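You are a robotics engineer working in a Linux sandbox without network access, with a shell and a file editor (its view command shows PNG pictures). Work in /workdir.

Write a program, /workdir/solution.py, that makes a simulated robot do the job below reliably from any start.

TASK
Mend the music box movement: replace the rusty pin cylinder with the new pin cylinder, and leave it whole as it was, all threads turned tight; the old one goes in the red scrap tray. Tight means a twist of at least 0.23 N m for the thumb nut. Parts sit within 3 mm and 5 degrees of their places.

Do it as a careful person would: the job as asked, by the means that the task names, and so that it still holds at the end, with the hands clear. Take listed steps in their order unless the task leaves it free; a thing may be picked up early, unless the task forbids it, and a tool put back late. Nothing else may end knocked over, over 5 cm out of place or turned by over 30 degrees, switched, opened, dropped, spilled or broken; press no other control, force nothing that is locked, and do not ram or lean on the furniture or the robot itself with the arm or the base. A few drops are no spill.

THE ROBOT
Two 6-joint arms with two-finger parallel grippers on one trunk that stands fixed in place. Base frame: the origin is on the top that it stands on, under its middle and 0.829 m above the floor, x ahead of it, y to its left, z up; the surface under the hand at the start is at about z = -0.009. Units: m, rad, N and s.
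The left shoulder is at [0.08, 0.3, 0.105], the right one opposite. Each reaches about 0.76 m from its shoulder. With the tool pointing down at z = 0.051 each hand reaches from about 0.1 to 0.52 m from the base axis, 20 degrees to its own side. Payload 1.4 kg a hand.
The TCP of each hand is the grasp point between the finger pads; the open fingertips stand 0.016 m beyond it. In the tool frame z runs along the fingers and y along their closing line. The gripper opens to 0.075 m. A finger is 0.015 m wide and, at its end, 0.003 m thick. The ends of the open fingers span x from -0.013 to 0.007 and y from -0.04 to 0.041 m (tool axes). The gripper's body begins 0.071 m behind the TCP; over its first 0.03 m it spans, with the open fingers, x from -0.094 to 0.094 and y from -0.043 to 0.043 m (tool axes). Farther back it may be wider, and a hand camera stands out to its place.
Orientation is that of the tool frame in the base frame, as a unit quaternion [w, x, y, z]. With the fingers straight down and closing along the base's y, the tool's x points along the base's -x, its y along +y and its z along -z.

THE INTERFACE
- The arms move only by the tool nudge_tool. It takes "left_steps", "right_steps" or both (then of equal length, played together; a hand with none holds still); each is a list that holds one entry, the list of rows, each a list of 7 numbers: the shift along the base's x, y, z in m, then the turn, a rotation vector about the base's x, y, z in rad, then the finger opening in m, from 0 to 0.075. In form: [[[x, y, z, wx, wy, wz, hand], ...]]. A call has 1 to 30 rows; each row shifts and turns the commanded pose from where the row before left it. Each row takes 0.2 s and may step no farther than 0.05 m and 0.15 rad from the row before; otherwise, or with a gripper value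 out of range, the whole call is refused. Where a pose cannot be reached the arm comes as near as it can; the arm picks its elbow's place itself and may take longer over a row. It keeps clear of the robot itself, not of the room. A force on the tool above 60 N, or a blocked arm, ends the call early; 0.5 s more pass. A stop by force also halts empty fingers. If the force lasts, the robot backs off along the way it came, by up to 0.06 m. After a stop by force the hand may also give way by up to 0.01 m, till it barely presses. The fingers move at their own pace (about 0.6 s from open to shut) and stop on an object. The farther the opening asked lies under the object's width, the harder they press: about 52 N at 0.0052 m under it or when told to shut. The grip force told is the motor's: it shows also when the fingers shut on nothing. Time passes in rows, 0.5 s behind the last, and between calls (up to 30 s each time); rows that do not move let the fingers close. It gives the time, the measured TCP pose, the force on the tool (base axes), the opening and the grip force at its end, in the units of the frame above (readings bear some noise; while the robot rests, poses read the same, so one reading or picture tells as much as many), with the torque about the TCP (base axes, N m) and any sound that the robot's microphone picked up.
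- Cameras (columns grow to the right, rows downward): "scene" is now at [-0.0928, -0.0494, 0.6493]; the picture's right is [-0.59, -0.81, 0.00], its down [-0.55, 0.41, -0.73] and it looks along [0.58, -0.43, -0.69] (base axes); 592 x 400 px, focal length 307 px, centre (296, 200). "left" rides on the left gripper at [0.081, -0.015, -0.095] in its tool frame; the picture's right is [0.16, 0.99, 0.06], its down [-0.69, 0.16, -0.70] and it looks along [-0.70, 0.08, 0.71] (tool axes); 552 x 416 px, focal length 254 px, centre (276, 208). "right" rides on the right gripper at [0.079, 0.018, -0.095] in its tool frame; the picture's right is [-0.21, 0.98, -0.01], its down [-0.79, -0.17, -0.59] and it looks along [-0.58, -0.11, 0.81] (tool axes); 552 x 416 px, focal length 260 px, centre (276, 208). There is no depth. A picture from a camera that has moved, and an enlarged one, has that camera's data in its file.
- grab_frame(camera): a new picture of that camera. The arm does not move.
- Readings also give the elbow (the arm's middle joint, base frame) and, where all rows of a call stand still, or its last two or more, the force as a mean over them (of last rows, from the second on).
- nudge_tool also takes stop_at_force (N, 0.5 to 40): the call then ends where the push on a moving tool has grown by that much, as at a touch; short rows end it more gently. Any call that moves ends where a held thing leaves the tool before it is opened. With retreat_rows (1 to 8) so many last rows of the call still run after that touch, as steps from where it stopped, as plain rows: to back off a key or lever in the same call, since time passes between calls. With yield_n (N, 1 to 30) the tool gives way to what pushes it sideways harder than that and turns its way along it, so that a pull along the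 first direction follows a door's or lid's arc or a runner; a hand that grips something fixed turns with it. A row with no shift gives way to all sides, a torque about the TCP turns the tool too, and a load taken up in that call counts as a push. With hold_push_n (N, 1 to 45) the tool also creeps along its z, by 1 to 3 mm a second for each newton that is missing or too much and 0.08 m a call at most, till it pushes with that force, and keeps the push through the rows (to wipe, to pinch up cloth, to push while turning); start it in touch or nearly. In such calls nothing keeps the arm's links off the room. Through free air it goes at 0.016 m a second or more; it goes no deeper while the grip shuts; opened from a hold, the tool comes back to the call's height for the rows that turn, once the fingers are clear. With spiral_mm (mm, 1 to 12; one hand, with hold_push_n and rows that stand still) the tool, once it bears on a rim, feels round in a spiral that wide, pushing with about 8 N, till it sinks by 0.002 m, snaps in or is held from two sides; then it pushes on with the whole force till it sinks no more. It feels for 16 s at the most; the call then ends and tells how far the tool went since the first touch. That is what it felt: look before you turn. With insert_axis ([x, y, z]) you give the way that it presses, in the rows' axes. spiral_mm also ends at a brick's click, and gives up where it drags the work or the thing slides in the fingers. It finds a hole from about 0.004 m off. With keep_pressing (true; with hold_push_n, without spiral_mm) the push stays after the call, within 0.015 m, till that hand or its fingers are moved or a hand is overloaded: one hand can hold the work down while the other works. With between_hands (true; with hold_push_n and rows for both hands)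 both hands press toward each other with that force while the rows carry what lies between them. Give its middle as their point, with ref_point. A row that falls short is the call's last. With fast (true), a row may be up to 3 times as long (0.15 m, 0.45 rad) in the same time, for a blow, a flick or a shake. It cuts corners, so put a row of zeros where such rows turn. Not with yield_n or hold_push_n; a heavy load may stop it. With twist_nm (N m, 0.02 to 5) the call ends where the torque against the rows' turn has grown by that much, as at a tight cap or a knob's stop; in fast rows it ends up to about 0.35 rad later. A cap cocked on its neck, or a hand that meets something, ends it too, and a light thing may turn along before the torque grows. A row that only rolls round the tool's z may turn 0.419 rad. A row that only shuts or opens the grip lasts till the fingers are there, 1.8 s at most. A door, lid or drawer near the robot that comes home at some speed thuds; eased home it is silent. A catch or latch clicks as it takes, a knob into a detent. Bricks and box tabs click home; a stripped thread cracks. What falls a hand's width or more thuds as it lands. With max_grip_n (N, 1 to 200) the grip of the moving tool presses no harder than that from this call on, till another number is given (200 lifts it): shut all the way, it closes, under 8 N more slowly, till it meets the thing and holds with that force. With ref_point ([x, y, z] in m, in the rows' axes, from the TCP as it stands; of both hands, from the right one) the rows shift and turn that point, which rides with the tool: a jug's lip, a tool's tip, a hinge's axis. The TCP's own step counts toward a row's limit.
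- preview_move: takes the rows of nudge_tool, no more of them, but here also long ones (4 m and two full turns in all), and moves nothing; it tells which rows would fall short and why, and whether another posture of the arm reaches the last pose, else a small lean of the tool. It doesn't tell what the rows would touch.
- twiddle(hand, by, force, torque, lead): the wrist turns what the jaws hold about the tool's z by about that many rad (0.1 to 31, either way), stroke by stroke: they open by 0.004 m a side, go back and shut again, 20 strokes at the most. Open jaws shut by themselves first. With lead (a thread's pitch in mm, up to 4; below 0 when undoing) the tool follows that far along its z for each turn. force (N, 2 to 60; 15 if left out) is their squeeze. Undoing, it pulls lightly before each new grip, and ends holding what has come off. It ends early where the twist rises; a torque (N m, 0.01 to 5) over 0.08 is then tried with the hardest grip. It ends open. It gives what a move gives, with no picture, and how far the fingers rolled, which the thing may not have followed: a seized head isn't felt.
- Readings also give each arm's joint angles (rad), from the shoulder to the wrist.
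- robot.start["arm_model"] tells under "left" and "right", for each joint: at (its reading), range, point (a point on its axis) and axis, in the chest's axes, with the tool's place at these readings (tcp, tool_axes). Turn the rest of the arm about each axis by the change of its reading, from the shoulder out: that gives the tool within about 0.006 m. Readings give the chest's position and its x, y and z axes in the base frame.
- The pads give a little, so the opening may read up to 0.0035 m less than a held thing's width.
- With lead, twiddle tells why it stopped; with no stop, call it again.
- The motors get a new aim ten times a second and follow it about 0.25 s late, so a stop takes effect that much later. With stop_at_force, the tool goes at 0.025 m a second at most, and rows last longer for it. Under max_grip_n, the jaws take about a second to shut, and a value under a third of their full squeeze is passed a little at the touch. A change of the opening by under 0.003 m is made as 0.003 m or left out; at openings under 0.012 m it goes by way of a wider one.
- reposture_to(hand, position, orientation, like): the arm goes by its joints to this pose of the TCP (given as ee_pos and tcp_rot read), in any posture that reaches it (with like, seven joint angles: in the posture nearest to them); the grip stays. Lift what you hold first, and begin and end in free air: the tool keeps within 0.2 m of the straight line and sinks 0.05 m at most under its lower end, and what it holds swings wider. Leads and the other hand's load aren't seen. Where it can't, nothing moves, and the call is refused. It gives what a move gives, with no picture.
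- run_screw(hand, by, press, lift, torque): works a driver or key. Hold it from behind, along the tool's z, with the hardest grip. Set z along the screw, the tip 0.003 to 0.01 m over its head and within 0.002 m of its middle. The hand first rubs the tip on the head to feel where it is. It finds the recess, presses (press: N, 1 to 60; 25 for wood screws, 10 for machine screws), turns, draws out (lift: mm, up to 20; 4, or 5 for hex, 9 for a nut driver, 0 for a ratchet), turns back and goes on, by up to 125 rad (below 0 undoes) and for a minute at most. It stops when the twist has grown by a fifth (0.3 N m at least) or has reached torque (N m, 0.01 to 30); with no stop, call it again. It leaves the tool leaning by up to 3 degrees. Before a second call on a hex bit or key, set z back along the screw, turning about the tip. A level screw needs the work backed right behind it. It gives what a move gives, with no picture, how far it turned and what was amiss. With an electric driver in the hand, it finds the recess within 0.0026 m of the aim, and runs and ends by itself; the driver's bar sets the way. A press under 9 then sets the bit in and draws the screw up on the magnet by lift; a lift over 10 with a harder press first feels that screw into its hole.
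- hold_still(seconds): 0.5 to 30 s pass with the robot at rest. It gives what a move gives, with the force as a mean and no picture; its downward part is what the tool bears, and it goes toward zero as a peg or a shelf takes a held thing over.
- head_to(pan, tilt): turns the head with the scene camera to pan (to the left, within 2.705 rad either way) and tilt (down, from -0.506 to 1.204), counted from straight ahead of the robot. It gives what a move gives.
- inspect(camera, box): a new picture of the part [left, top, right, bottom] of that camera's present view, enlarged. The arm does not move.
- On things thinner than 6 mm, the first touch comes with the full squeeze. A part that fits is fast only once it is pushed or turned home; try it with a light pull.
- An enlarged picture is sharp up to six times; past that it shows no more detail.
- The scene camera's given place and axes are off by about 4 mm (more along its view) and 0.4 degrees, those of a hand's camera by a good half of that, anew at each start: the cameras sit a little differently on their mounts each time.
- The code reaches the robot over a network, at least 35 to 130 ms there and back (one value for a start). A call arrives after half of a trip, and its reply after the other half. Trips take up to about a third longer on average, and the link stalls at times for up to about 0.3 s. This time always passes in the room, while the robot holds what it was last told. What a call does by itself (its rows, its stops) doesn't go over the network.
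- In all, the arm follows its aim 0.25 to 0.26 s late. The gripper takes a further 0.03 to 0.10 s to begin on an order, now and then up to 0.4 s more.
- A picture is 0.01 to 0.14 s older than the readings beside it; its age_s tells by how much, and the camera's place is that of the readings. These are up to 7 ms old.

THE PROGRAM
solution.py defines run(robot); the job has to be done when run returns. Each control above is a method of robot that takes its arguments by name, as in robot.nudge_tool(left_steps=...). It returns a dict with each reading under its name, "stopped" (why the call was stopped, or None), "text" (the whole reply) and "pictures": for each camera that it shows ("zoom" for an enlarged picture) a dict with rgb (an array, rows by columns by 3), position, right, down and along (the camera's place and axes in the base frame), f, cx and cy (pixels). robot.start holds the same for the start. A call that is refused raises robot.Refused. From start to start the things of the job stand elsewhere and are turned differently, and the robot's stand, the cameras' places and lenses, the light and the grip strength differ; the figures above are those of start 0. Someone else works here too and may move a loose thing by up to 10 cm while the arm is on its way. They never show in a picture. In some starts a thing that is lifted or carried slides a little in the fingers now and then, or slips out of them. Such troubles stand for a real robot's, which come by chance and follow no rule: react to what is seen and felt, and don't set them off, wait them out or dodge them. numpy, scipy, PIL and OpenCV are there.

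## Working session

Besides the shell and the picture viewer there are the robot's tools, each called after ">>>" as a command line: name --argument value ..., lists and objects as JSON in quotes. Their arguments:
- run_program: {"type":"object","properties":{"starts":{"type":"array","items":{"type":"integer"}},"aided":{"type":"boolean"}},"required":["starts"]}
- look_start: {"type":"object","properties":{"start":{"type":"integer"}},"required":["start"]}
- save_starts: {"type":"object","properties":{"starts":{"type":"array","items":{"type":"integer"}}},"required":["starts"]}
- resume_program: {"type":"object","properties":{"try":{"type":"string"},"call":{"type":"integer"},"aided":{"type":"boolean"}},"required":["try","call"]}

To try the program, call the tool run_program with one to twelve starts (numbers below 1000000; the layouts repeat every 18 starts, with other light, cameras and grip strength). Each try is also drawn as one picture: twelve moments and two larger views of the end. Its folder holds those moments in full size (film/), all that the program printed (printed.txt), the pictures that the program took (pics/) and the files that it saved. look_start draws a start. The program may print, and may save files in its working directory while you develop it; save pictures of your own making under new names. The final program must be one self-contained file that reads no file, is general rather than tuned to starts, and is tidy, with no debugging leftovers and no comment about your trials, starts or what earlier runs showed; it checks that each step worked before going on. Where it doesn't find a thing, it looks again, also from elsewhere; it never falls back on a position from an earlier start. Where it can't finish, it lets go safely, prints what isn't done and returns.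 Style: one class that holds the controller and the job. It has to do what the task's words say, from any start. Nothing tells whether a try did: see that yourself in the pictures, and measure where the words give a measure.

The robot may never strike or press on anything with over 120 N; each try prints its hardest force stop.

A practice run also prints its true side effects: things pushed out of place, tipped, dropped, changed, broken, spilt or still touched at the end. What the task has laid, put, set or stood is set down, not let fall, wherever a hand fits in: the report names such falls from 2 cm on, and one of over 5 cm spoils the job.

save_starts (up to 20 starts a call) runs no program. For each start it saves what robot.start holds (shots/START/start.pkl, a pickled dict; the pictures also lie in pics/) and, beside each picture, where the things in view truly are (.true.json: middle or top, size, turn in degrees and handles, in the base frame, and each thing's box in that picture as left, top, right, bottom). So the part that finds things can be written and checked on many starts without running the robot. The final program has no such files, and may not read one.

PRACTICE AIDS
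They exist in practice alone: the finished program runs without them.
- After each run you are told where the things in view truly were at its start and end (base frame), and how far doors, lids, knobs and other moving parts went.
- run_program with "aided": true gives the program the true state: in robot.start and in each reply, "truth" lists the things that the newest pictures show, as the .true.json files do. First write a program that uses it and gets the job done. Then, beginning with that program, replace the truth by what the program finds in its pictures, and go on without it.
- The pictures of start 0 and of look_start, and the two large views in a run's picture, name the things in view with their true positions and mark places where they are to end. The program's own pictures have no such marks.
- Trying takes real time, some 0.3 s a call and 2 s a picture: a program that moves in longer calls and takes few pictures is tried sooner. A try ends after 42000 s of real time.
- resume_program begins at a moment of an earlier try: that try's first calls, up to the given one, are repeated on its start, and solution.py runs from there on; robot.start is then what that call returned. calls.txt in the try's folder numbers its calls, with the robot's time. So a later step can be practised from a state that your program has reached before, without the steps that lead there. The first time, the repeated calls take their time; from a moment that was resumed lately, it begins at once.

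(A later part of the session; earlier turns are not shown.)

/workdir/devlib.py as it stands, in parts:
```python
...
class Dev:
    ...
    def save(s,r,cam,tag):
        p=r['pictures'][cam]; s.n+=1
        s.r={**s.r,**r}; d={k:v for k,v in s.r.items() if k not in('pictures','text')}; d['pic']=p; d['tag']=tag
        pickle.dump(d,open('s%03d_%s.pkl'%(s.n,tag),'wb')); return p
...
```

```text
truly, at the end (base frame, m): new pin cylinder middle [0.339, -0.188, 0.042], turned -100.0 degrees; bearing keeper middle [0.348, -0.189, 0.055], turned -100.0 degrees; thumb nut middle [0.35, -0.126, 0.056], turned 16.0 degrees; thumb nut middle [0.328, -0.25, 0.056], turned 57.0 degrees; rusty pin cylinder middle [0.289, -0.374, 0.015], turned 95.0 degrees; red scrap tray top [0.286, -0.375, 0.002], turned -86.0 degrees; hair dryer switch middle [0.323, 0.26, 0.038], turned to -0.0 degrees (shut 0.0, open 50.0); roller heater lid middle [0.498, 0.225, 0.092], turned to -0.0 degrees (shut 0.0, open 95.0); hot roller middle [0.326, 0.317, 0.021], turned 94.0 degrees; repair board middle [0.325, -0.255, 0.008], turned -86.0 degrees; red scrap tray middle [0.286, -0.375, 0.006], turned -86.0 degrees; cleaner start button middle [0.393, 0.413, 0.016], slid to -0.0 (shut 0.0, open 0.003); music box movement middle [0.334, -0.187, 0.03], turned -100.0 degrees; roller heater middle [0.499, 0.226, 0.026], turned -86.0 degrees; hair dryer middle [0.309, 0.226, 0.027], turned -86.0 degrees; hair dryer cord middle [0.535, 0.375, 0.046]
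truly, parts that move: hair dryer switch turns from 0 (shut) to 50 (open) degrees: -0 at the start, -0 to -0 on the way, -0 at the end; roller heater lid turns from 0 (shut) to 95 (open) degrees: -0 at the start, -0 to -0 on the way, -0 at the end; cleaner start button slides from 0 (shut) to 3 (open) mm: -0 at the start, -0 to -0 on the way, -0 at the end; nail lamp button slides from 0 (shut) to 3 (open) mm: -0 at the start, -0 to -0 on the way, -0 at the end; roller heater switch turns from 0 (shut) to 50 (open) degrees: -0 at the start, -0 to -0 on the way, -0 at the end; curling wand switch turns from 0 (shut) to 50 (open) degrees: -0 at the start, -0 to -0 on the way, -0 at the end; wax heat dial turns from 0 (shut) to 140 (open) degrees: 0 at the start, 0 to 0 on the way, 0 at the end; ultrasonic cleaner lid turns from 0 (shut) to 100 (open) degrees: -0 at the start, -0 to -0 on the way, -0 at the end
The rusty cylinder is in the tray, the new one and the keeper are in place, and the nuts are tight: 0.44 and 0.49 N m.

start 129: the program ran to its end; ended at 941 s after 536 calls; force stops 0; side effects: none; picture: runs/061_start129/film.png
truly, at the start (base frame, m): new pin cylinder middle [0.395, -0.289, 0.03], turned -86.0 degrees; bearing keeper middle [0.383, -0.084, 0.065], turned -86.0 degrees; thumb nut middle [0.37, -0.02, 0.067], turned -105.0 degrees; thumb nut middle [0.379, -0.149, 0.067], turned 113.0 degrees; rusty pin cylinder middle [0.374, -0.084, 0.051], turned -86.0 degrees; red scrap tray top [0.298, -0.292, 0.011], turned -86.0 degrees; hair dryer switch middle [0.34, 0.344, 0.046], turned to -0.0 degrees (shut 0.0, open 50.0); roller heater lid middle [0.514, 0.308, 0.1], turned to -0.0 degrees (shut 0.0, open 95.0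); roller heater switch middle [0.45, 0.229, 0.027], turned to -0.0 degrees (shut 0.0, open 50.0); hair dryer middle [0.325, 0.31, 0.035], turned -86.0 degrees; hot roller middle [0.343, 0.402, 0.029], turned 94.0 degrees; red scrap tray middle [0.298, -0.292, 0.015], turned -86.0 degrees; roller heater middle [0.515, 0.308, 0.034], turned -86.0 degrees; repair board middle [0.338, -0.17, 0.017], turned -86.0 degrees; curling wand switch middle [0.318, -0.452, 0.043], turned to -0.0 degrees (shut 0.0, open 50.0); curling wand cord middle [0.576, -0.351, 0.048]
truly, at the end (base frame, m): new pin cylinder middle [0.372, -0.087, 0.051], turned -86.0 degrees; bearing keeper middle [0.381, -0.087, 0.065], turned -86.0 degrees; thumb nut middle [0.368, -0.022, 0.066], turned 138.0 degrees; thumb nut middle [0.377, -0.151, 0.066], turned 118.0 degrees; rusty pin cylinder middle [0.301, -0.291, 0.024], turned 95.0 degrees; red scrap tray top [0.297, -0.293, 0.011], turned -86.0 degrees; hair dryer switch middle [0.34, 0.344, 0.046], turned to -0.0 degrees (shut 0.0, open 50.0); roller heater lid middle [0.514, 0.308, 0.1], turned to -0.0 degrees (shut 0.0, open 95.0); roller heater switch middle [0.45, 0.229, 0.027], turned to -0.0 degrees (shut 0.0, open 50.0); red scrap tray middle [0.297, -0.293, 0.015], turned -86.0 degrees; hair dryer middle [0.325, 0.31, 0.035], turned -86.0 degrees; hot roller middle [0.343, 0.402, 0.029], turned 94.0 degrees; roller heater middle [0.515, 0.308, 0.034], turned -86.0 degrees; repair board middle [0.338, -0.171, 0.017], turned -86.0 degrees; curling wand switch middle [0.318, -0.452, 0.043], turned to -0.0 degrees (shut 0.0, open 50.0); cleaner start button middle [0.411, 0.497, 0.024], slid to -0.0 (shut 0.0, open 0.003)
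truly, parts that move: hair dryer switch turns from 0 (shut) to 50 (open) degrees: -0 at the start, -0 to -0 on the way, -0 at the end; roller heater lid turns from 0 (shut) to 95 (open) degrees: -0 at the start, -0 to -0 on the way, -0 at the end; roller heater switch turns from 0 (shut) to 50 (open) degrees: -0 at the start, -0 to -0 on the way, -0 at the end; curling wand switch turns from 0 (shut) to 50 (open) degrees: -0 at the start, -0 to -0 on the way, -0 at the end; wax heat dial turns from 0 (shut) to 140 (open) degrees: 0 at the start, 0 to 0 on the way, 0 at the end; nail lamp button slides from 0 (shut) to 3 (open) mm: -0 at the start, -0 to -0 on the way, -0 at the end; cleaner start button slides from 0 (shut) to 3 (open) mm: -0 at the start, -0 to -0 on the way, -0 at the end
Trying again: the far side nut is not where it was.
The rusty cylinder is in the tray, the new one and the keeper are in place, and the nuts are tight: 0.47 and 0.42 N m.

start 130: the program ran to its end; ended at 866 s after 484 calls; force stops 0; side effects: none; picture: runs/061_start130/film.png
truly, at the start (base frame, m): new pin cylinder middle [0.395, -0.307, 0.025], turned -82.0 degrees; bearing keeper middle [0.369, -0.109, 0.059], turned -82.0 degrees; thumb nut middle [0.351, -0.048, 0.061], turned 93.0 degrees; thumb nut middle [0.369, -0.172, 0.059], turned -82.0 degrees; rusty pin cylinder middle [0.36, -0.11, 0.045], turned -82.0 degrees; red scrap tray top [0.301, -0.317, 0.006], turned -82.0 degrees; roller heater lid middle [0.471, 0.294, 0.096], turned to -0.0 degrees (shut 0.0, open 95.0); roller heater middle [0.472, 0.294, 0.03], turned -82.0 degrees; hair dryer switch middle [0.295, 0.317, 0.042], turned to -0.0 degrees (shut 0.0, open 50.0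); roller heater switch middle [0.413, 0.21, 0.023], turned to -0.0 degrees (shut 0.0, open 50.0); red scrap tray middle [0.301, -0.317, 0.01], turned -82.0 degrees; hot roller middle [0.294, 0.375, 0.025], turned 98.0 degrees; repair board middle [0.331, -0.196, 0.012], turned -82.0 degrees; hair dryer middle [0.282, 0.282, 0.03], turned -82.0 degrees; nail lamp button middle [0.562, -0.188, 0.104], slid to -0.0 (shut 0.0, open 0.003); hair dryer cord middle [0.498, 0.446, 0.05]
truly, at the end (base frame, m): new pin cylinder middle [0.359, -0.111, 0.045], turned -83.0 degrees; bearing keeper middle [0.368, -0.11, 0.058], turned -82.0 degrees; thumb nut middle [0.351, -0.049, 0.059], turned 175.0 degrees; thumb nut middle [0.367, -0.174, 0.059], turned 20.0 degrees; rusty pin cylinder middle [0.301, -0.318, 0.018], turned 98.0 degrees; red scrap tray top [0.3, -0.318, 0.006], turned -82.0 degrees; roller heater lid middle [0.471, 0.294, 0.096], turned to -0.0 degrees (shut 0.0, open 95.0); roller heater middle [0.472, 0.294, 0.03], turned -82.0 degrees; hair dryer switch middle [0.295, 0.317, 0.042], turned to -0.0 degrees (shut 0.0, open 50.0); roller heater switch middle [0.413, 0.21, 0.023], turned to -0.0 degrees (shut 0.0, open 50.0); red scrap tray middle [0.3, -0.318, 0.01], turned -82.0 degrees; hot roller middle [0.294, 0.375, 0.025], turned 98.0 degrees; repair board middle [0.331, -0.196, 0.012], turned -82.0 degrees; hair dryer middle [0.282, 0.282, 0.03], turned -82.0 degrees; hair dryer cord middle [0.498, 0.446, 0.05]; curling wand switch middle [0.332, -0.479, 0.039], turned to -0.0 degrees (shut 0.0, open 50.0)
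truly, parts that move: roller heater lid turns from 0 (shut) to 95 (open) degrees: -0 at the start, -0 to -0 on the way, -0 at the end; hair dryer switch turns from 0 (shut) to 50 (open) degrees: -0 at the start, -0 to -0 on the way, -0 at the end; roller heater switch turns from 0 (shut) to 50 (open) degrees: -0 at the start, -0 to -0 on the way, -0 at the end; nail lamp button slides from 0 (shut) to 3 (open) mm: -0 at the start, -0 to -0 on the way, -0 at the end; wax heat dial turns from 0 (shut) to 140 (open) degrees: 0 at the start, 0 to 0 on the way, 0 at the end; cleaner start button slides from 0 (shut) to 3 (open) mm: -0 at the start, -0 to -0 on the way, -0 at the end; curling wand switch turns from 0 (shut) to 50 (open) degrees: -0 at the start, -0 to -0 on the way, -0 at the end
The rusty cylinder is in the tray, the new one and the keeper are in place, and the nuts are tight: 0.46 and 0.52 N m.

start 131: the program ran to its end; ended at 909 s after 507 calls; force stops 0; side effects: none; picture: runs/061_start131/film.png
truly, at the start (base frame, m): new pin cylinder middle [0.366, -0.299, 0.025], turned -92.0 degrees; bearing keeper middle [0.388, -0.102, 0.06], turned -89.0 degrees; thumb nut middle [0.378, -0.038, 0.062], turned -40.0 degrees; thumb nut middle [0.38, -0.166, 0.06], turned -89.0 degrees; rusty pin cylinder middle [0.379, -0.102, 0.046], turned -89.0 degrees; red scrap tray top [0.269, -0.292, 0.006], turned -92.0 degrees; hair dryer switch middle [0.381, 0.335, 0.042], turned to -0.0 degrees (shut 0.0, open 50.0); hair dryer middle [0.362, 0.303, 0.03], turned -92.0 degrees; hot roller middle [0.39, 0.392, 0.024], turned 88.0 degrees; roller heater lid middle [0.55, 0.28, 0.096], turned to -0.0 degrees (shut 0.0, open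 95.0); roller heater switch middle [0.478, 0.208, 0.022], turned to -0.0 degrees (shut 0.0, open 50.0); red scrap tray middle [0.269, -0.292, 0.01], turned -92.0 degrees; repair board middle [0.323, -0.176, 0.012], turned -92.0 degrees; curling wand cord middle [0.54, -0.381, 0.043]; roller heater middle [0.551, 0.28, 0.029], turned -92.0 degrees; toothbrush charger middle [0.552, -0.335, 0.011], turned -92.0 degrees
truly, at the end (base frame, m): new pin cylinder middle [0.375, -0.104, 0.046], turned -90.0 degrees; bearing keeper middle [0.385, -0.104, 0.059], turned -90.0 degrees; thumb nut middle [0.376, -0.04, 0.06], turned -122.0 degrees; thumb nut middle [0.375, -0.168, 0.06], turned -147.0 degrees; rusty pin cylinder middle [0.27, -0.296, 0.019], turned -93.0 degrees; red scrap tray top [0.268, -0.293, 0.006], turned -92.0 degrees; hair dryer switch middle [0.381, 0.335, 0.042], turned to -0.0 degrees (shut 0.0, open 50.0); hair dryer middle [0.362, 0.303, 0.03], turned -92.0 degrees; hot roller middle [0.39, 0.392, 0.024], turned 88.0 degrees; red scrap tray middle [0.268, -0.293, 0.01], turned -92.0 degrees; roller heater lid middle [0.55, 0.28, 0.096], turned to -0.0 degrees (shut 0.0, open 95.0); roller heater switch middle [0.478, 0.208, 0.022], turned to -0.0 degrees (shut 0.0, open 50.0); repair board middle [0.321, -0.176, 0.012], turned -92.0 degrees; roller heater middle [0.551, 0.28, 0.029], turned -92.0 degrees; curling wand switch middle [0.272, -0.454, 0.039], turned to -0.0 degrees (shut 0.0, open 50.0); cleaner start button middle [0.468, 0.479, 0.019], slid to -0.0 (shut 0.0, open 0.003)
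truly, parts that move: hair dryer switch turns from 0 (shut) to 50 (open) degrees: -0 at the start, -0 to -0 on the way, -0 at the end; roller heater lid turns from 0 (shut) to 95 (open) degrees: -0 at the start, -0 to -0 on the way, -0 at the end; roller heater switch turns from 0 (shut) to 50 (open) degrees: -0 at the start, -0 to -0 on the way, -0 at the end; wax heat dial turns from 0 (shut) to 140 (open) degrees: 0 at the start, 0 to 0 on the way, 0 at the end; cleaner start button slides from 0 (shut) to 3 (open) mm: -0 at the start, -0 to -0 on the way, -0 at the end; curling wand switch turns from 0 (shut) to 50 (open) degrees: -0 at the start, -0 to -0 on the way, -0 at the end
The rusty cylinder is in the tray, the new one and the keeper are in place, and the nuts are tight: 0.48 and 0.53 N m.

start 132: the program ran to its end; ended at 922 s after 524 calls; force stops 0; side effects: none; picture: runs/061_start132/film.png
truly, at the start (base frame, m): new pin cylinder middle [0.306, -0.371, 0.024], turned -101.0 degrees; bearing keeper middle [0.357, -0.177, 0.056], turned -97.0 degrees; thumb nut middle [0.356, -0.115, 0.058], turned 25.0 degrees; thumb nut middle [0.341, -0.236, 0.058], turned -151.0 degrees; rusty pin cylinder middle [0.349, -0.176, 0.043], turned -97.0 degrees; red scrap tray top [0.216, -0.351, 0.006], turned -101.0 degrees; hair dryer switch middle [0.417, 0.248, 0.042], turned to -0.0 degrees (shut 0.0, open 50.0); hair dryer middle [0.394, 0.219, 0.03], turned -101.0 degrees; nail lamp button middle [0.504, -0.317, 0.103], slid to -0.0 (shut 0.0, open 0.003); hot roller middle [0.435, 0.302, 0.024], turned 79.0 degrees; nail lamp middle [0.495, -0.259, 0.047], turned -101.0 degrees; music box movement middle [0.344,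 -0.175, 0.032], turned -97.0 degrees; repair board middle [0.283, -0.249, 0.011], turned -101.0 degrees; roller heater switch middle [0.494, 0.108, 0.022], turned to -0.0 degrees (shut 0.0, open 50.0); roller heater lid middle [0.577, 0.168, 0.096], turned to -0.0 degrees (shut 0.0, open 95.0); toothbrush charger middle [0.485, -0.441, 0.011], turned -101.0 degrees
truly, at the end (base frame, m): new pin cylinder middle [0.348, -0.178, 0.043], turned -98.0 degrees; bearing keeper middle [0.356, -0.18, 0.056], turned -97.0 degrees; thumb nut middle [0.356, -0.118, 0.057], turned 64.0 degrees; thumb nut middle [0.339, -0.238, 0.057], turned -50.0 degrees; rusty pin cylinder middle [0.22, -0.35, 0.018], turned 80.0 degrees; red scrap tray top [0.216, -0.351, 0.006], turned -101.0 degrees; hair dryer switch middle [0.417, 0.248, 0.042], turned to -0.0 degrees (shut 0.0, open 50.0); hair dryer middle [0.394, 0.219, 0.03], turned -101.0 degrees; hot roller middle [0.435, 0.302, 0.024], turned 79.0 degrees; repair board middle [0.282, -0.249, 0.011], turned -101.0 degrees; music box movement middle [0.342, -0.177, 0.032], turned -98.0 degrees; red scrap tray middle [0.216, -0.351, 0.009], turned -101.0 degrees; roller heater switch middle [0.494, 0.108, 0.022], turned to -0.0 degrees (shut 0.0, open 50.0); nail lamp button middle [0.504, -0.317, 0.103], slid to -0.0 (shut 0.0, open 0.003); roller heater lid middle [0.577, 0.168, 0.096], turned to -0.0 degrees (shut 0.0, open 95.0); nail lamp middle [0.495, -0.259, 0.047], turned -101.0 degrees
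truly, parts that move: hair dryer switch turns from 0 (shut) to 50 (open) degrees: -0 at the start, -0 to -0 on the way, -0 at the end; nail lamp button slides from 0 (shut) to 3 (open) mm: -0 at the start, -0 to -0 on the way, -0 at the end; roller heater switch turns from 0 (shut) to 50 (open) degrees: -0 at the start, -0 to -0 on the way, -0 at the end; roller heater lid turns from 0 (shut) to 95 (open) degrees: -0 at the start, -0 to -0 on the way, -0 at the end; wax heat dial turns from 0 (shut) to 140 (open) degrees: 0 at the start, 0 to 0 on the way, 0 at the end; cleaner start button slides from 0 (shut) to 3 (open) mm: -0 at the start, -0 to -0 on the way, -0 at the end; curling wand switch turns from 0 (shut) to 50 (open) degrees: -0 at the start, -0 to -0 on the way, -0 at the end
Trying again: the key side nut is not where it was.
The rusty cylinder is in the tray, the new one and the keeper are in place, and the nuts are tight: 0.45 and 0.43 N m.

start 133: the program ran to its end; ended at 888 s after 435 calls; force stops 0; side effects: none; picture: runs/061_start133/film.png
truly, at the start (base frame, m): new pin cylinder middle [0.335, -0.4, 0.03], turned -92.0 degrees; bearing keeper middle [0.343, -0.2, 0.064], turned -92.0 degrees; thumb nut middle [0.336, -0.137, 0.065], turned -171.0 degrees; thumb nut middle [0.333, -0.263, 0.065], turned -92.0 degrees; rusty pin cylinder middle [0.334, -0.2, 0.05], turned -92.0 degrees; hot roller middle [0.363, 0.298, 0.03], turned 106.0 degrees; hair dryer switch middle [0.344, 0.232, 0.047], turned to -0.0 degrees (shut 0.0, open 50.0); nail lamp button middle [0.52, -0.311, 0.108], slid to -0.0 (shut 0.0, open 0.003); cleaner start button middle [0.429, 0.376, 0.025], slid to -0.0 (shut 0.0, open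 0.003); nail lamp middle [0.502, -0.256, 0.052], turned -92.0 degrees; music box movement middle [0.329, -0.2, 0.039], turned -92.0 degrees; hair dryer middle [0.325, 0.199, 0.035], turned -92.0 degrees; repair board middle [0.291, -0.28, 0.017], turned -92.0 degrees; roller heater lid middle [0.514, 0.179, 0.101], turned to -0.0 degrees (shut 0.0, open 95.0); ultrasonic cleaner lid middle [0.502, 0.424, 0.099], turned to -0.0 degrees (shut 0.0, open 100.0); hair dryer cord middle [0.566, 0.324, 0.055]
truly, at the end (base frame, m): new pin cylinder middle [0.334, -0.202, 0.05], turned -92.0 degrees; bearing keeper middle [0.344, -0.203, 0.064], turned -92.0 degrees; thumb nut middle [0.337, -0.139, 0.065], turned 54.0 degrees; thumb nut middle [0.332, -0.265, 0.065], turned -179.0 degrees; rusty pin cylinder middle [0.244, -0.395, 0.023], turned 89.0 degrees; red scrap tray top [0.24, -0.395, 0.011], turned -92.0 degrees; hot roller middle [0.363, 0.298, 0.03], turned 106.0 degrees; hair dryer switch middle [0.344, 0.232, 0.047], turned to -0.0 degrees (shut 0.0, open 50.0); cleaner start button middle [0.429, 0.376, 0.025], slid to -0.0 (shut 0.0, open 0.003); repair board middle [0.291, -0.28, 0.017], turned -92.0 degrees; music box movement middle [0.329, -0.202, 0.039], turned -92.0 degrees; hair dryer middle [0.325, 0.199, 0.035], turned -92.0 degrees; roller heater lid middle [0.514, 0.179, 0.101], turned to -0.0 degrees (shut 0.0, open 95.0); ultrasonic cleaner lid middle [0.502, 0.424, 0.099], turned to -0.0 degrees (shut 0.0, open 100.0); hair dryer cord middle [0.566, 0.324, 0.055]; ultrasonic cleaner middle [0.498, 0.424, 0.047], turned -92.0 degrees
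truly, parts that move: hair dryer switch turns from 0 (shut) to 50 (open) degrees: -0 at the start, -0 to -0 on the way, -0 at the end; nail lamp button slides from 0 (shut) to 3 (open) mm: -0 at the start, -0 to -0 on the way, -0 at the end; cleaner start button slides from 0 (shut) to 3 (open) mm: -0 at the start, -0 to -0 on the way, -0 at the end; roller heater lid turns from 0 (shut) to 95 (open) degrees: -0 at the start, -0 to -0 on the way, -0 at the end; ultrasonic cleaner lid turns from 0 (shut) to 100 (open) degrees: -0 at the start, -0 to -0 on the way, -0 at the end; curling wand switch turns from 0 (shut) to 50 (open) degrees: -0 at the start, -0 to -0 on the way, -0 at the end; wax heat dial turns from 0 (shut) to 140 (open) degrees: 0 at the start, 0 to 0 on the way, 0 at the end
The rusty cylinder is in the tray, the new one and the keeper are in place, and the nuts are tight: 0.49 and 0.52 N m.

start 134: the program ran to its end; ended at 1053 s after 534 calls; force stops 0; side effects: none; picture: runs/061_start134/film.png
truly, at the start (base frame, m): new pin cylinder middle [0.423, -0.278, 0.027], turned -76.0 degrees; bearing keeper middle [0.387, -0.098, 0.061], turned -77.0 degrees; thumb nut middle [0.364, -0.039, 0.064], turned 22.0 degrees; thumb nut middle [0.392, -0.162, 0.064], turned -101.0 degrees; rusty pin cylinder middle [0.378, -0.1, 0.047], turned -77.0 degrees; red scrap tray top [0.33, -0.299, 0.008], turned -76.0 degrees; roller heater lid middle [0.437, 0.328, 0.098], turned to -0.0 degrees (shut 0.0, open 95.0); roller heater switch middle [0.388, 0.238, 0.025], turned to -0.0 degrees (shut 0.0, open 50.0); roller heater middle [0.438, 0.328, 0.032], turned -76.0 degrees; red scrap tray middle [0.33, -0.299, 0.012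], turned -76.0 degrees; hair dryer switch middle [0.259, 0.333, 0.044], turned to -0.0 degrees (shut 0.0, open 50.0); repair board middle [0.348, -0.174, 0.014], turned -76.0 degrees; curling wand switch middle [0.377, -0.455, 0.041], turned to -0.0 degrees (shut 0.0, open 50.0); hot roller middle [0.252, 0.39, 0.027], turned 104.0 degrees; hair dryer middle [0.25, 0.296, 0.032], turned -76.0 degrees; hair dryer cord middle [0.448, 0.481, 0.052]
truly, at the end (base frame, m): new pin cylinder middle [0.376, -0.1, 0.047], turned -78.0 degrees; bearing keeper middle [0.385, -0.1, 0.061], turned -78.0 degrees; thumb nut middle [0.363, -0.04, 0.062], turned -35.0 degrees; thumb nut middle [0.39, -0.163, 0.062], turned -141.0 degrees; rusty pin cylinder middle [0.33, -0.296, 0.021], turned 105.0 degrees; red scrap tray top [0.329, -0.299, 0.008], turned -76.0 degrees; roller heater lid middle [0.437, 0.328, 0.098], turned to -0.0 degrees (shut 0.0, open 95.0); roller heater switch middle [0.388, 0.238, 0.025], turned to -0.0 degrees (shut 0.0, open 50.0); roller heater middle [0.438, 0.328, 0.032], turned -76.0 degrees; red scrap tray middle [0.329, -0.299, 0.012], turned -76.0 degrees; repair board middle [0.346, -0.174, 0.014], turned -76.0 degrees; curling wand switch middle [0.377, -0.455, 0.041], turned to -0.0 degrees (shut 0.0, open 50.0); roller heater cord middle [0.533, 0.429, 0.078]; hot roller middle [0.252, 0.39, 0.027], turned 104.0 degrees; hair dryer middle [0.25, 0.296, 0.032], turned -76.0 degrees; hair dryer cord middle [0.448, 0.481, 0.052]
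truly, parts that move: roller heater lid turns from 0 (shut) to 95 (open) degrees: -0 at the start, -0 to -0 on the way, -0 at the end; roller heater switch turns from 0 (shut) to 50 (open) degrees: -0 at the start, -0 to -0 on the way, -0 at the end; hair dryer switch turns from 0 (shut) to 50 (open) degrees: -0 at the start, -0 to -0 on the way, -0 at the end; curling wand switch turns from 0 (shut) to 50 (open) degrees: -0 at the start, -0 to -0 on the way, -0 at the end; nail lamp button slides from 0 (shut) to 3 (open) mm: -0 at the start, -0 to -0 on the way, -0 at the end; wax heat dial turns from 0 (shut) to 140 (open) degrees: 0 at the start, 0 to 0 on the way, 0 at the end
The rusty cylinder is in the tray, the new one and the keeper are in place, and the nuts are tight: 0.47 and 0.54 N m.

start 135: the program ran to its end; ended at 989 s after 528 calls; force stops 0; side effects: none; picture: runs/061_start135/film.png
truly, at the start (base frame, m): new pin cylinder middle [0.381, -0.374, 0.026], turned -86.0 degrees; bearing keeper middle [0.369, -0.173, 0.06], turned -86.0 degrees; thumb nut middle [0.356, -0.111, 0.063], turned -55.0 degrees; thumb nut middle [0.364, -0.237, 0.062], turned 139.0 degrees; rusty pin cylinder middle [0.36, -0.174, 0.046], turned -86.0 degrees; red scrap tray top [0.285, -0.378, 0.007], turned -86.0 degrees; hair dryer switch middle [0.326, 0.256, 0.043], turned to -0.0 degrees (shut 0.0, open 50.0); hot roller middle [0.33, 0.314, 0.025], turned 94.0 degrees; roller heater lid middle [0.501, 0.22, 0.097], turned to -0.0 degrees (shut 0.0, open 95.0); repair board middle [0.324, -0.258, 0.013], turned -86.0 degrees; cleaner start button middle [0.397, 0.409, 0.02], slid to -0.0 (shut 0.0, open 0.003); hair dryer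 middle [0.312, 0.222, 0.031], turned -86.0 degrees; nail lamp button middle [0.556, -0.267, 0.104], slid to -0.0 (shut 0.0, open 0.003); roller heater middle [0.502, 0.22, 0.03], turned -86.0 degrees; music box movement middle [0.355, -0.174, 0.034], turned -86.0 degrees; hair dryer cord middle [0.539, 0.369, 0.051]
truly, at the end (base frame, m): new pin cylinder middle [0.359, -0.178, 0.046], turned -88.0 degrees; bearing keeper middle [0.368, -0.178, 0.06], turned -87.0 degrees; thumb nut middle [0.356, -0.115, 0.061], turned -117.0 degrees; thumb nut middle [0.362, -0.241, 0.061], turned 57.0 degrees; rusty pin cylinder middle [0.286, -0.382, 0.02], turned 94.0 degrees; red scrap tray top [0.284, -0.379, 0.007], turned -86.0 degrees; hair dryer switch middle [0.326, 0.256, 0.043], turned to -0.0 degrees (shut 0.0, open 50.0); hot roller middle [0.33, 0.314, 0.025], turned 94.0 degrees; roller heater lid middle [0.501, 0.22, 0.097], turned to -0.0 degrees (shut 0.0, open 95.0); repair board middle [0.324, -0.26, 0.013], turned -86.0 degrees; cleaner start button middle [0.397, 0.409, 0.02], slid to -0.0 (shut 0.0, open 0.003); hair dryer middle [0.312, 0.222, 0.031], turned -86.0 degrees; roller heater middle [0.502, 0.22, 0.03], turned -86.0 degrees; red scrap tray middle [0.284, -0.379, 0.011], turned -86.0 degrees; music box movement middle [0.354, -0.178, 0.034], turned -88.0 degrees; hair dryer cord middle [0.539, 0.369, 0.051]
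truly, parts that move: hair dryer switch turns from 0 (shut) to 50 (open) degrees: -0 at the start, -0 to -0 on the way, -0 at the end; roller heater lid turns from 0 (shut) to 95 (open) degrees: -0 at the start, -0 to -0 on the way, -0 at the end; cleaner start button slides from 0 (shut) to 3 (open) mm: -0 at the start, -0 to -0 on the way, -0 at the end; nail lamp button slides from 0 (shut) to 3 (open) mm: -0 at the start, -0 to -0 on the way, -0 at the end; ultrasonic cleaner lid turns from 0 (shut) to 100 (open) degrees: -0 at the start, -0 to -0 on the way, -0 at the end; wax heat dial turns from 0 (shut) to 140 (open) degrees: 0 at the start, 0 to 0 on the way, 0 at the end; curling wand switch turns from 0 (shut) to 50 (open) degrees: -0 at the start, -0 to -0 on the way, -0 at the end
The rusty cylinder is in the tray, the new one and the keeper are in place, and the nuts are tight: 0.46 and 0.56 N m.

start 136: the program ran to its end; ended at 891 s after 465 calls; force stops 0; side effects: none; picture: runs/061_start136/film.png
truly, at the start (base frame, m): new pin cylinder middle [0.391, -0.331, 0.03], turned -83.0 degrees; bearing keeper middle [0.377, -0.137, 0.065], turned -77.0 degrees; thumb nut middle [0.354, -0.076, 0.068], turned 161.0 degrees; thumb nut middle [0.382, -0.203, 0.066], turned -77.0 degrees; rusty pin cylinder middle [0.368, -0.139, 0.051], turned -77.0 degrees; red scrap tray top [0.292, -0.341, 0.011], turned -83.0 degrees; roller heater lid middle [0.473, 0.273, 0.1], turned to -0.0 degrees (shut 0.0, open 95.0); hair dryer switch middle [0.297, 0.299, 0.046], turned to -0.0 degrees (shut 0.0, open 50.0); roller heater middle [0.474, 0.273, 0.034], turned -83.0 degrees; roller heater switch middle [0.414, 0.19, 0.027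], turned to -0.0 degrees (shut 0.0, open 50.0); hot roller middle [0.297, 0.356, 0.029], turned 97.0 degrees; repair board middle [0.326, -0.215, 0.016], turned -83.0 degrees; red scrap tray middle [0.292, -0.341, 0.015], turned -83.0 degrees; hair dryer middle [0.284, 0.264, 0.034], turned -83.0 degrees; nail lamp button middle [0.557, -0.21, 0.108], slid to -0.0 (shut 0.0, open 0.003); hair dryer cord middle [0.502, 0.424, 0.054]
truly, at the end (base frame, m): new pin cylinder middle [0.357, -0.137, 0.051], turned -85.0 degrees; bearing keeper middle [0.367, -0.135, 0.065], turned -84.0 degrees; thumb nut middle [0.351, -0.072, 0.066], turned -130.0 degrees; thumb nut middle [0.363, -0.202, 0.066], turned 18.0 degrees; rusty pin cylinder middle [0.296, -0.338, 0.024], turned 97.0 degrees; red scrap tray top [0.292, -0.341, 0.011], turned -83.0 degrees; roller heater lid middle [0.473, 0.273, 0.1], turned to -0.0 degrees (shut 0.0, open 95.0); hair dryer switch middle [0.297, 0.299, 0.046], turned to -0.0 degrees (shut 0.0, open 50.0); roller heater middle [0.474, 0.273, 0.034], turned -83.0 degrees; red scrap tray middle [0.292, -0.341, 0.015], turned -83.0 degrees; roller heater switch middle [0.414, 0.19, 0.027], turned to -0.0 degrees (shut 0.0, open 50.0); hot roller middle [0.297, 0.356, 0.029], turned 97.0 degrees; repair board middle [0.326, -0.215, 0.016], turned -83.0 degrees; hair dryer middle [0.284, 0.264, 0.034], turned -83.0 degrees; hair dryer cord middle [0.502, 0.424, 0.054]; cleaner start button middle [0.358, 0.455, 0.024], slid to -0.0 (shut 0.0, open 0.003)
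truly, parts that move: roller heater lid turns from 0 (shut) to 95 (open) degrees: -0 at the start, -0 to -0 on the way, -0 at the end; hair dryer switch turns from 0 (shut) to 50 (open) degrees: -0 at the start, -0 to -0 on the way, -0 at the end; roller heater switch turns from 0 (shut) to 50 (open) degrees: -0 at the start, -0 to -0 on the way, -0 at the end; nail lamp button slides from 0 (shut) to 3 (open) mm: -0 at the start, -0 to -0 on the way, -0 at the end; wax heat dial turns from 0 (shut) to 140 (open) degrees: 0 at the start, 0 to 0 on the way, 0 at the end; cleaner start button slides from 0 (shut) to 3 (open) mm: -0 at the start, -0 to -0 on the way, -0 at the end; curling wand switch turns from 0 (shut) to 50 (open) degrees: -0 at the start, -0 to -0 on the way, -0 at the end
Trying again: the keeper slipped out of the fingers.
The rusty cylinder is in the tray, the new one and the keeper are in place, and the nuts are tight: 0.62 and 0.48 N m.
```

View /workdir/runs/061_start127/film.png

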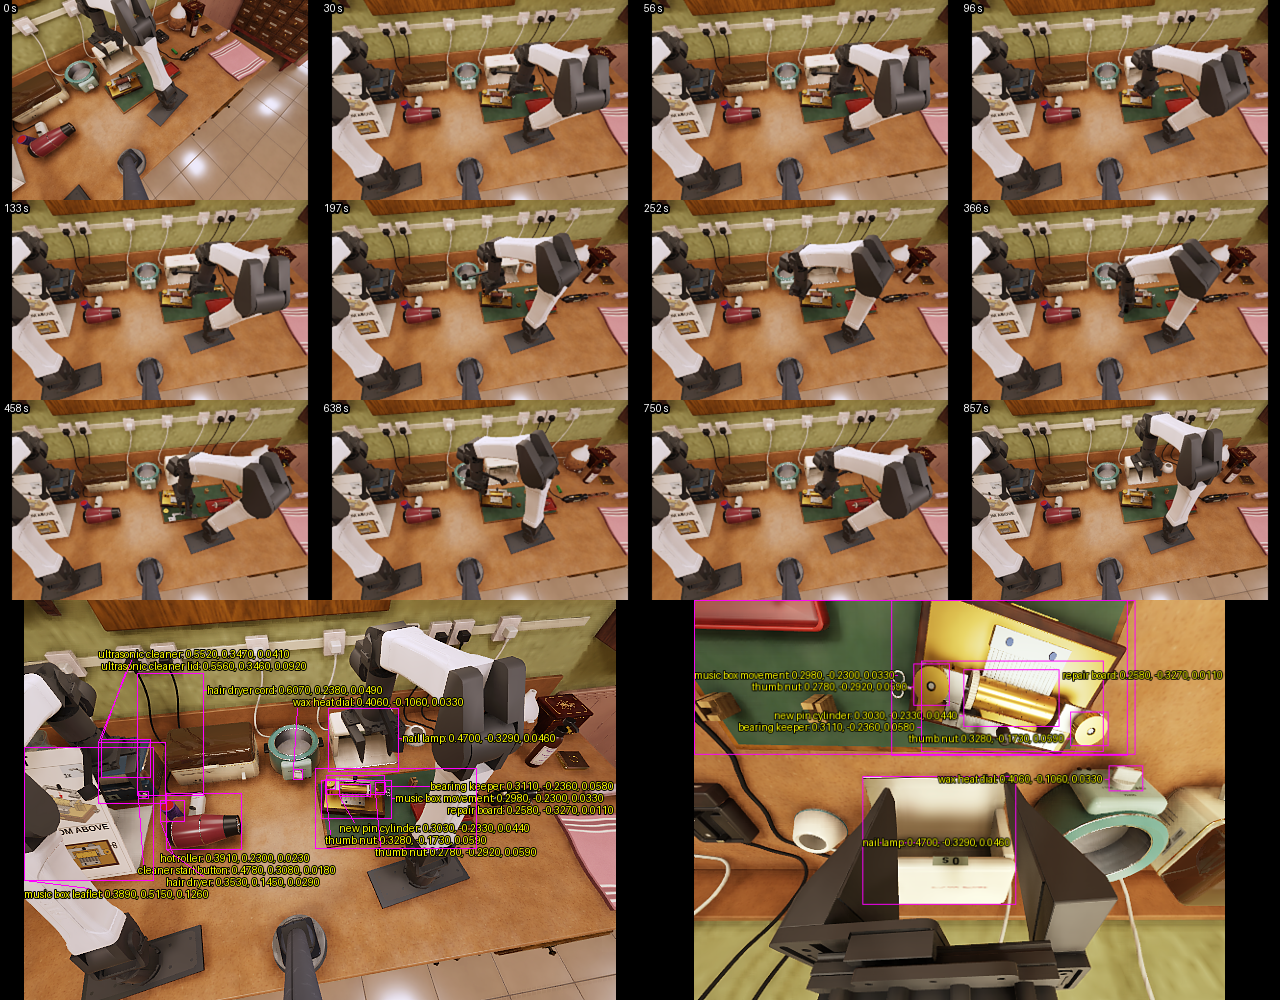

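View /workdir/runs/061_start136/film.png

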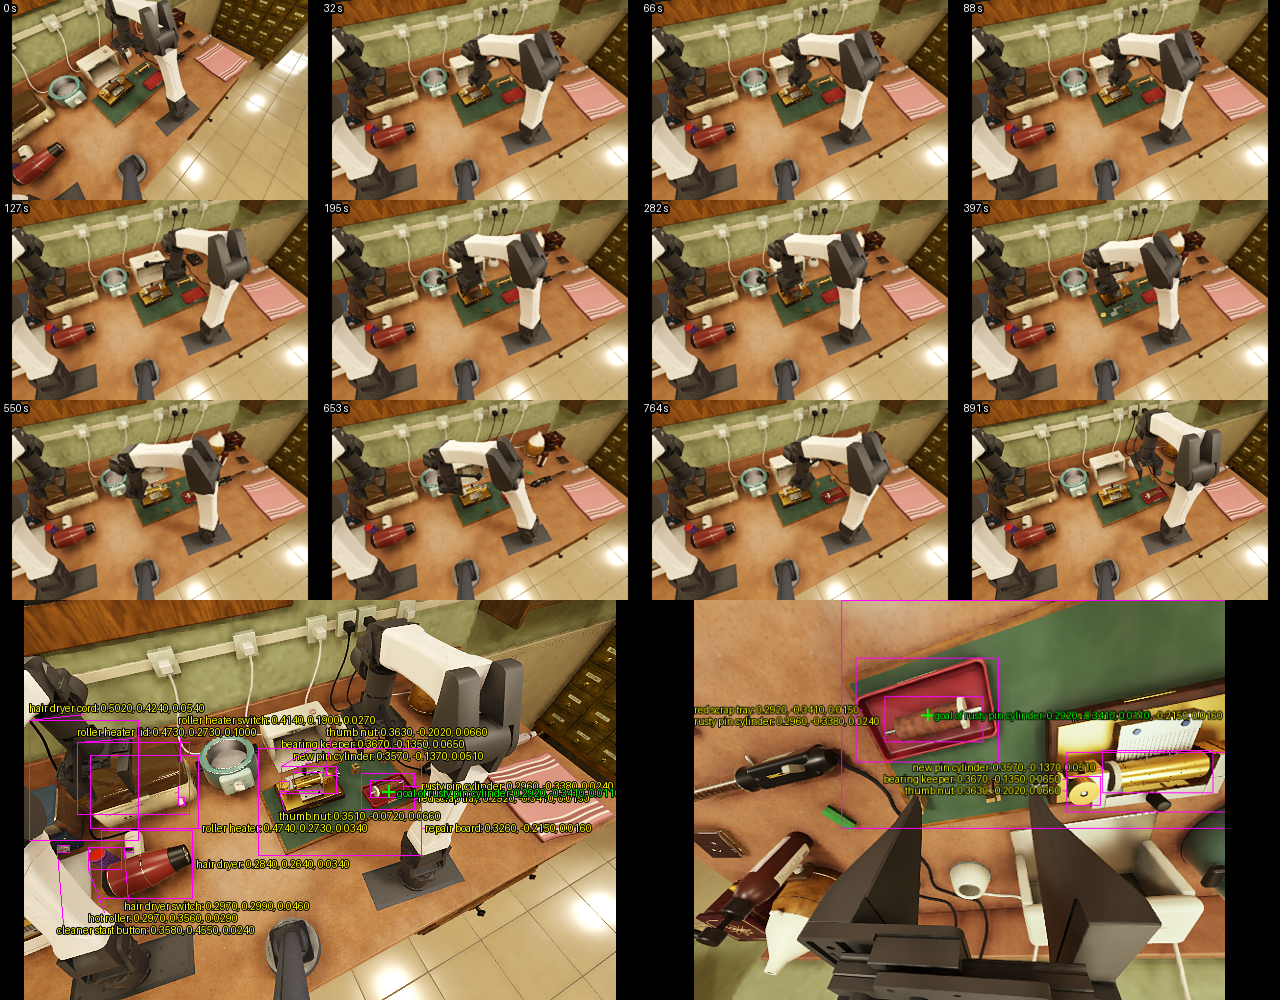

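```bash
cd /workdir && ls runs/061_start127/pics | tail -8
```

```text
490_zoom.json
490_zoom.png
492_zoom.json
492_zoom.png
493_zoom.json
493_zoom.png
495_zoom.json
495_zoom.png
```

```bash
cd /workdir && python3 -c "
from PIL import Image
ims=[Image.open('runs/061_start127/pics/%s_zoom.png'%n) for n in (492,493,495)]
w=sum(i.width for i in ims); o=Image.new('RGB',(w,max(i.height for i in ims)))
x=0
for i in ims: o.paste(i,(x,0)); x+=i.width
o.resize((1200,int(o.height*1200/w))).save('pics/end127.png')"
```

```text
(no output)
```

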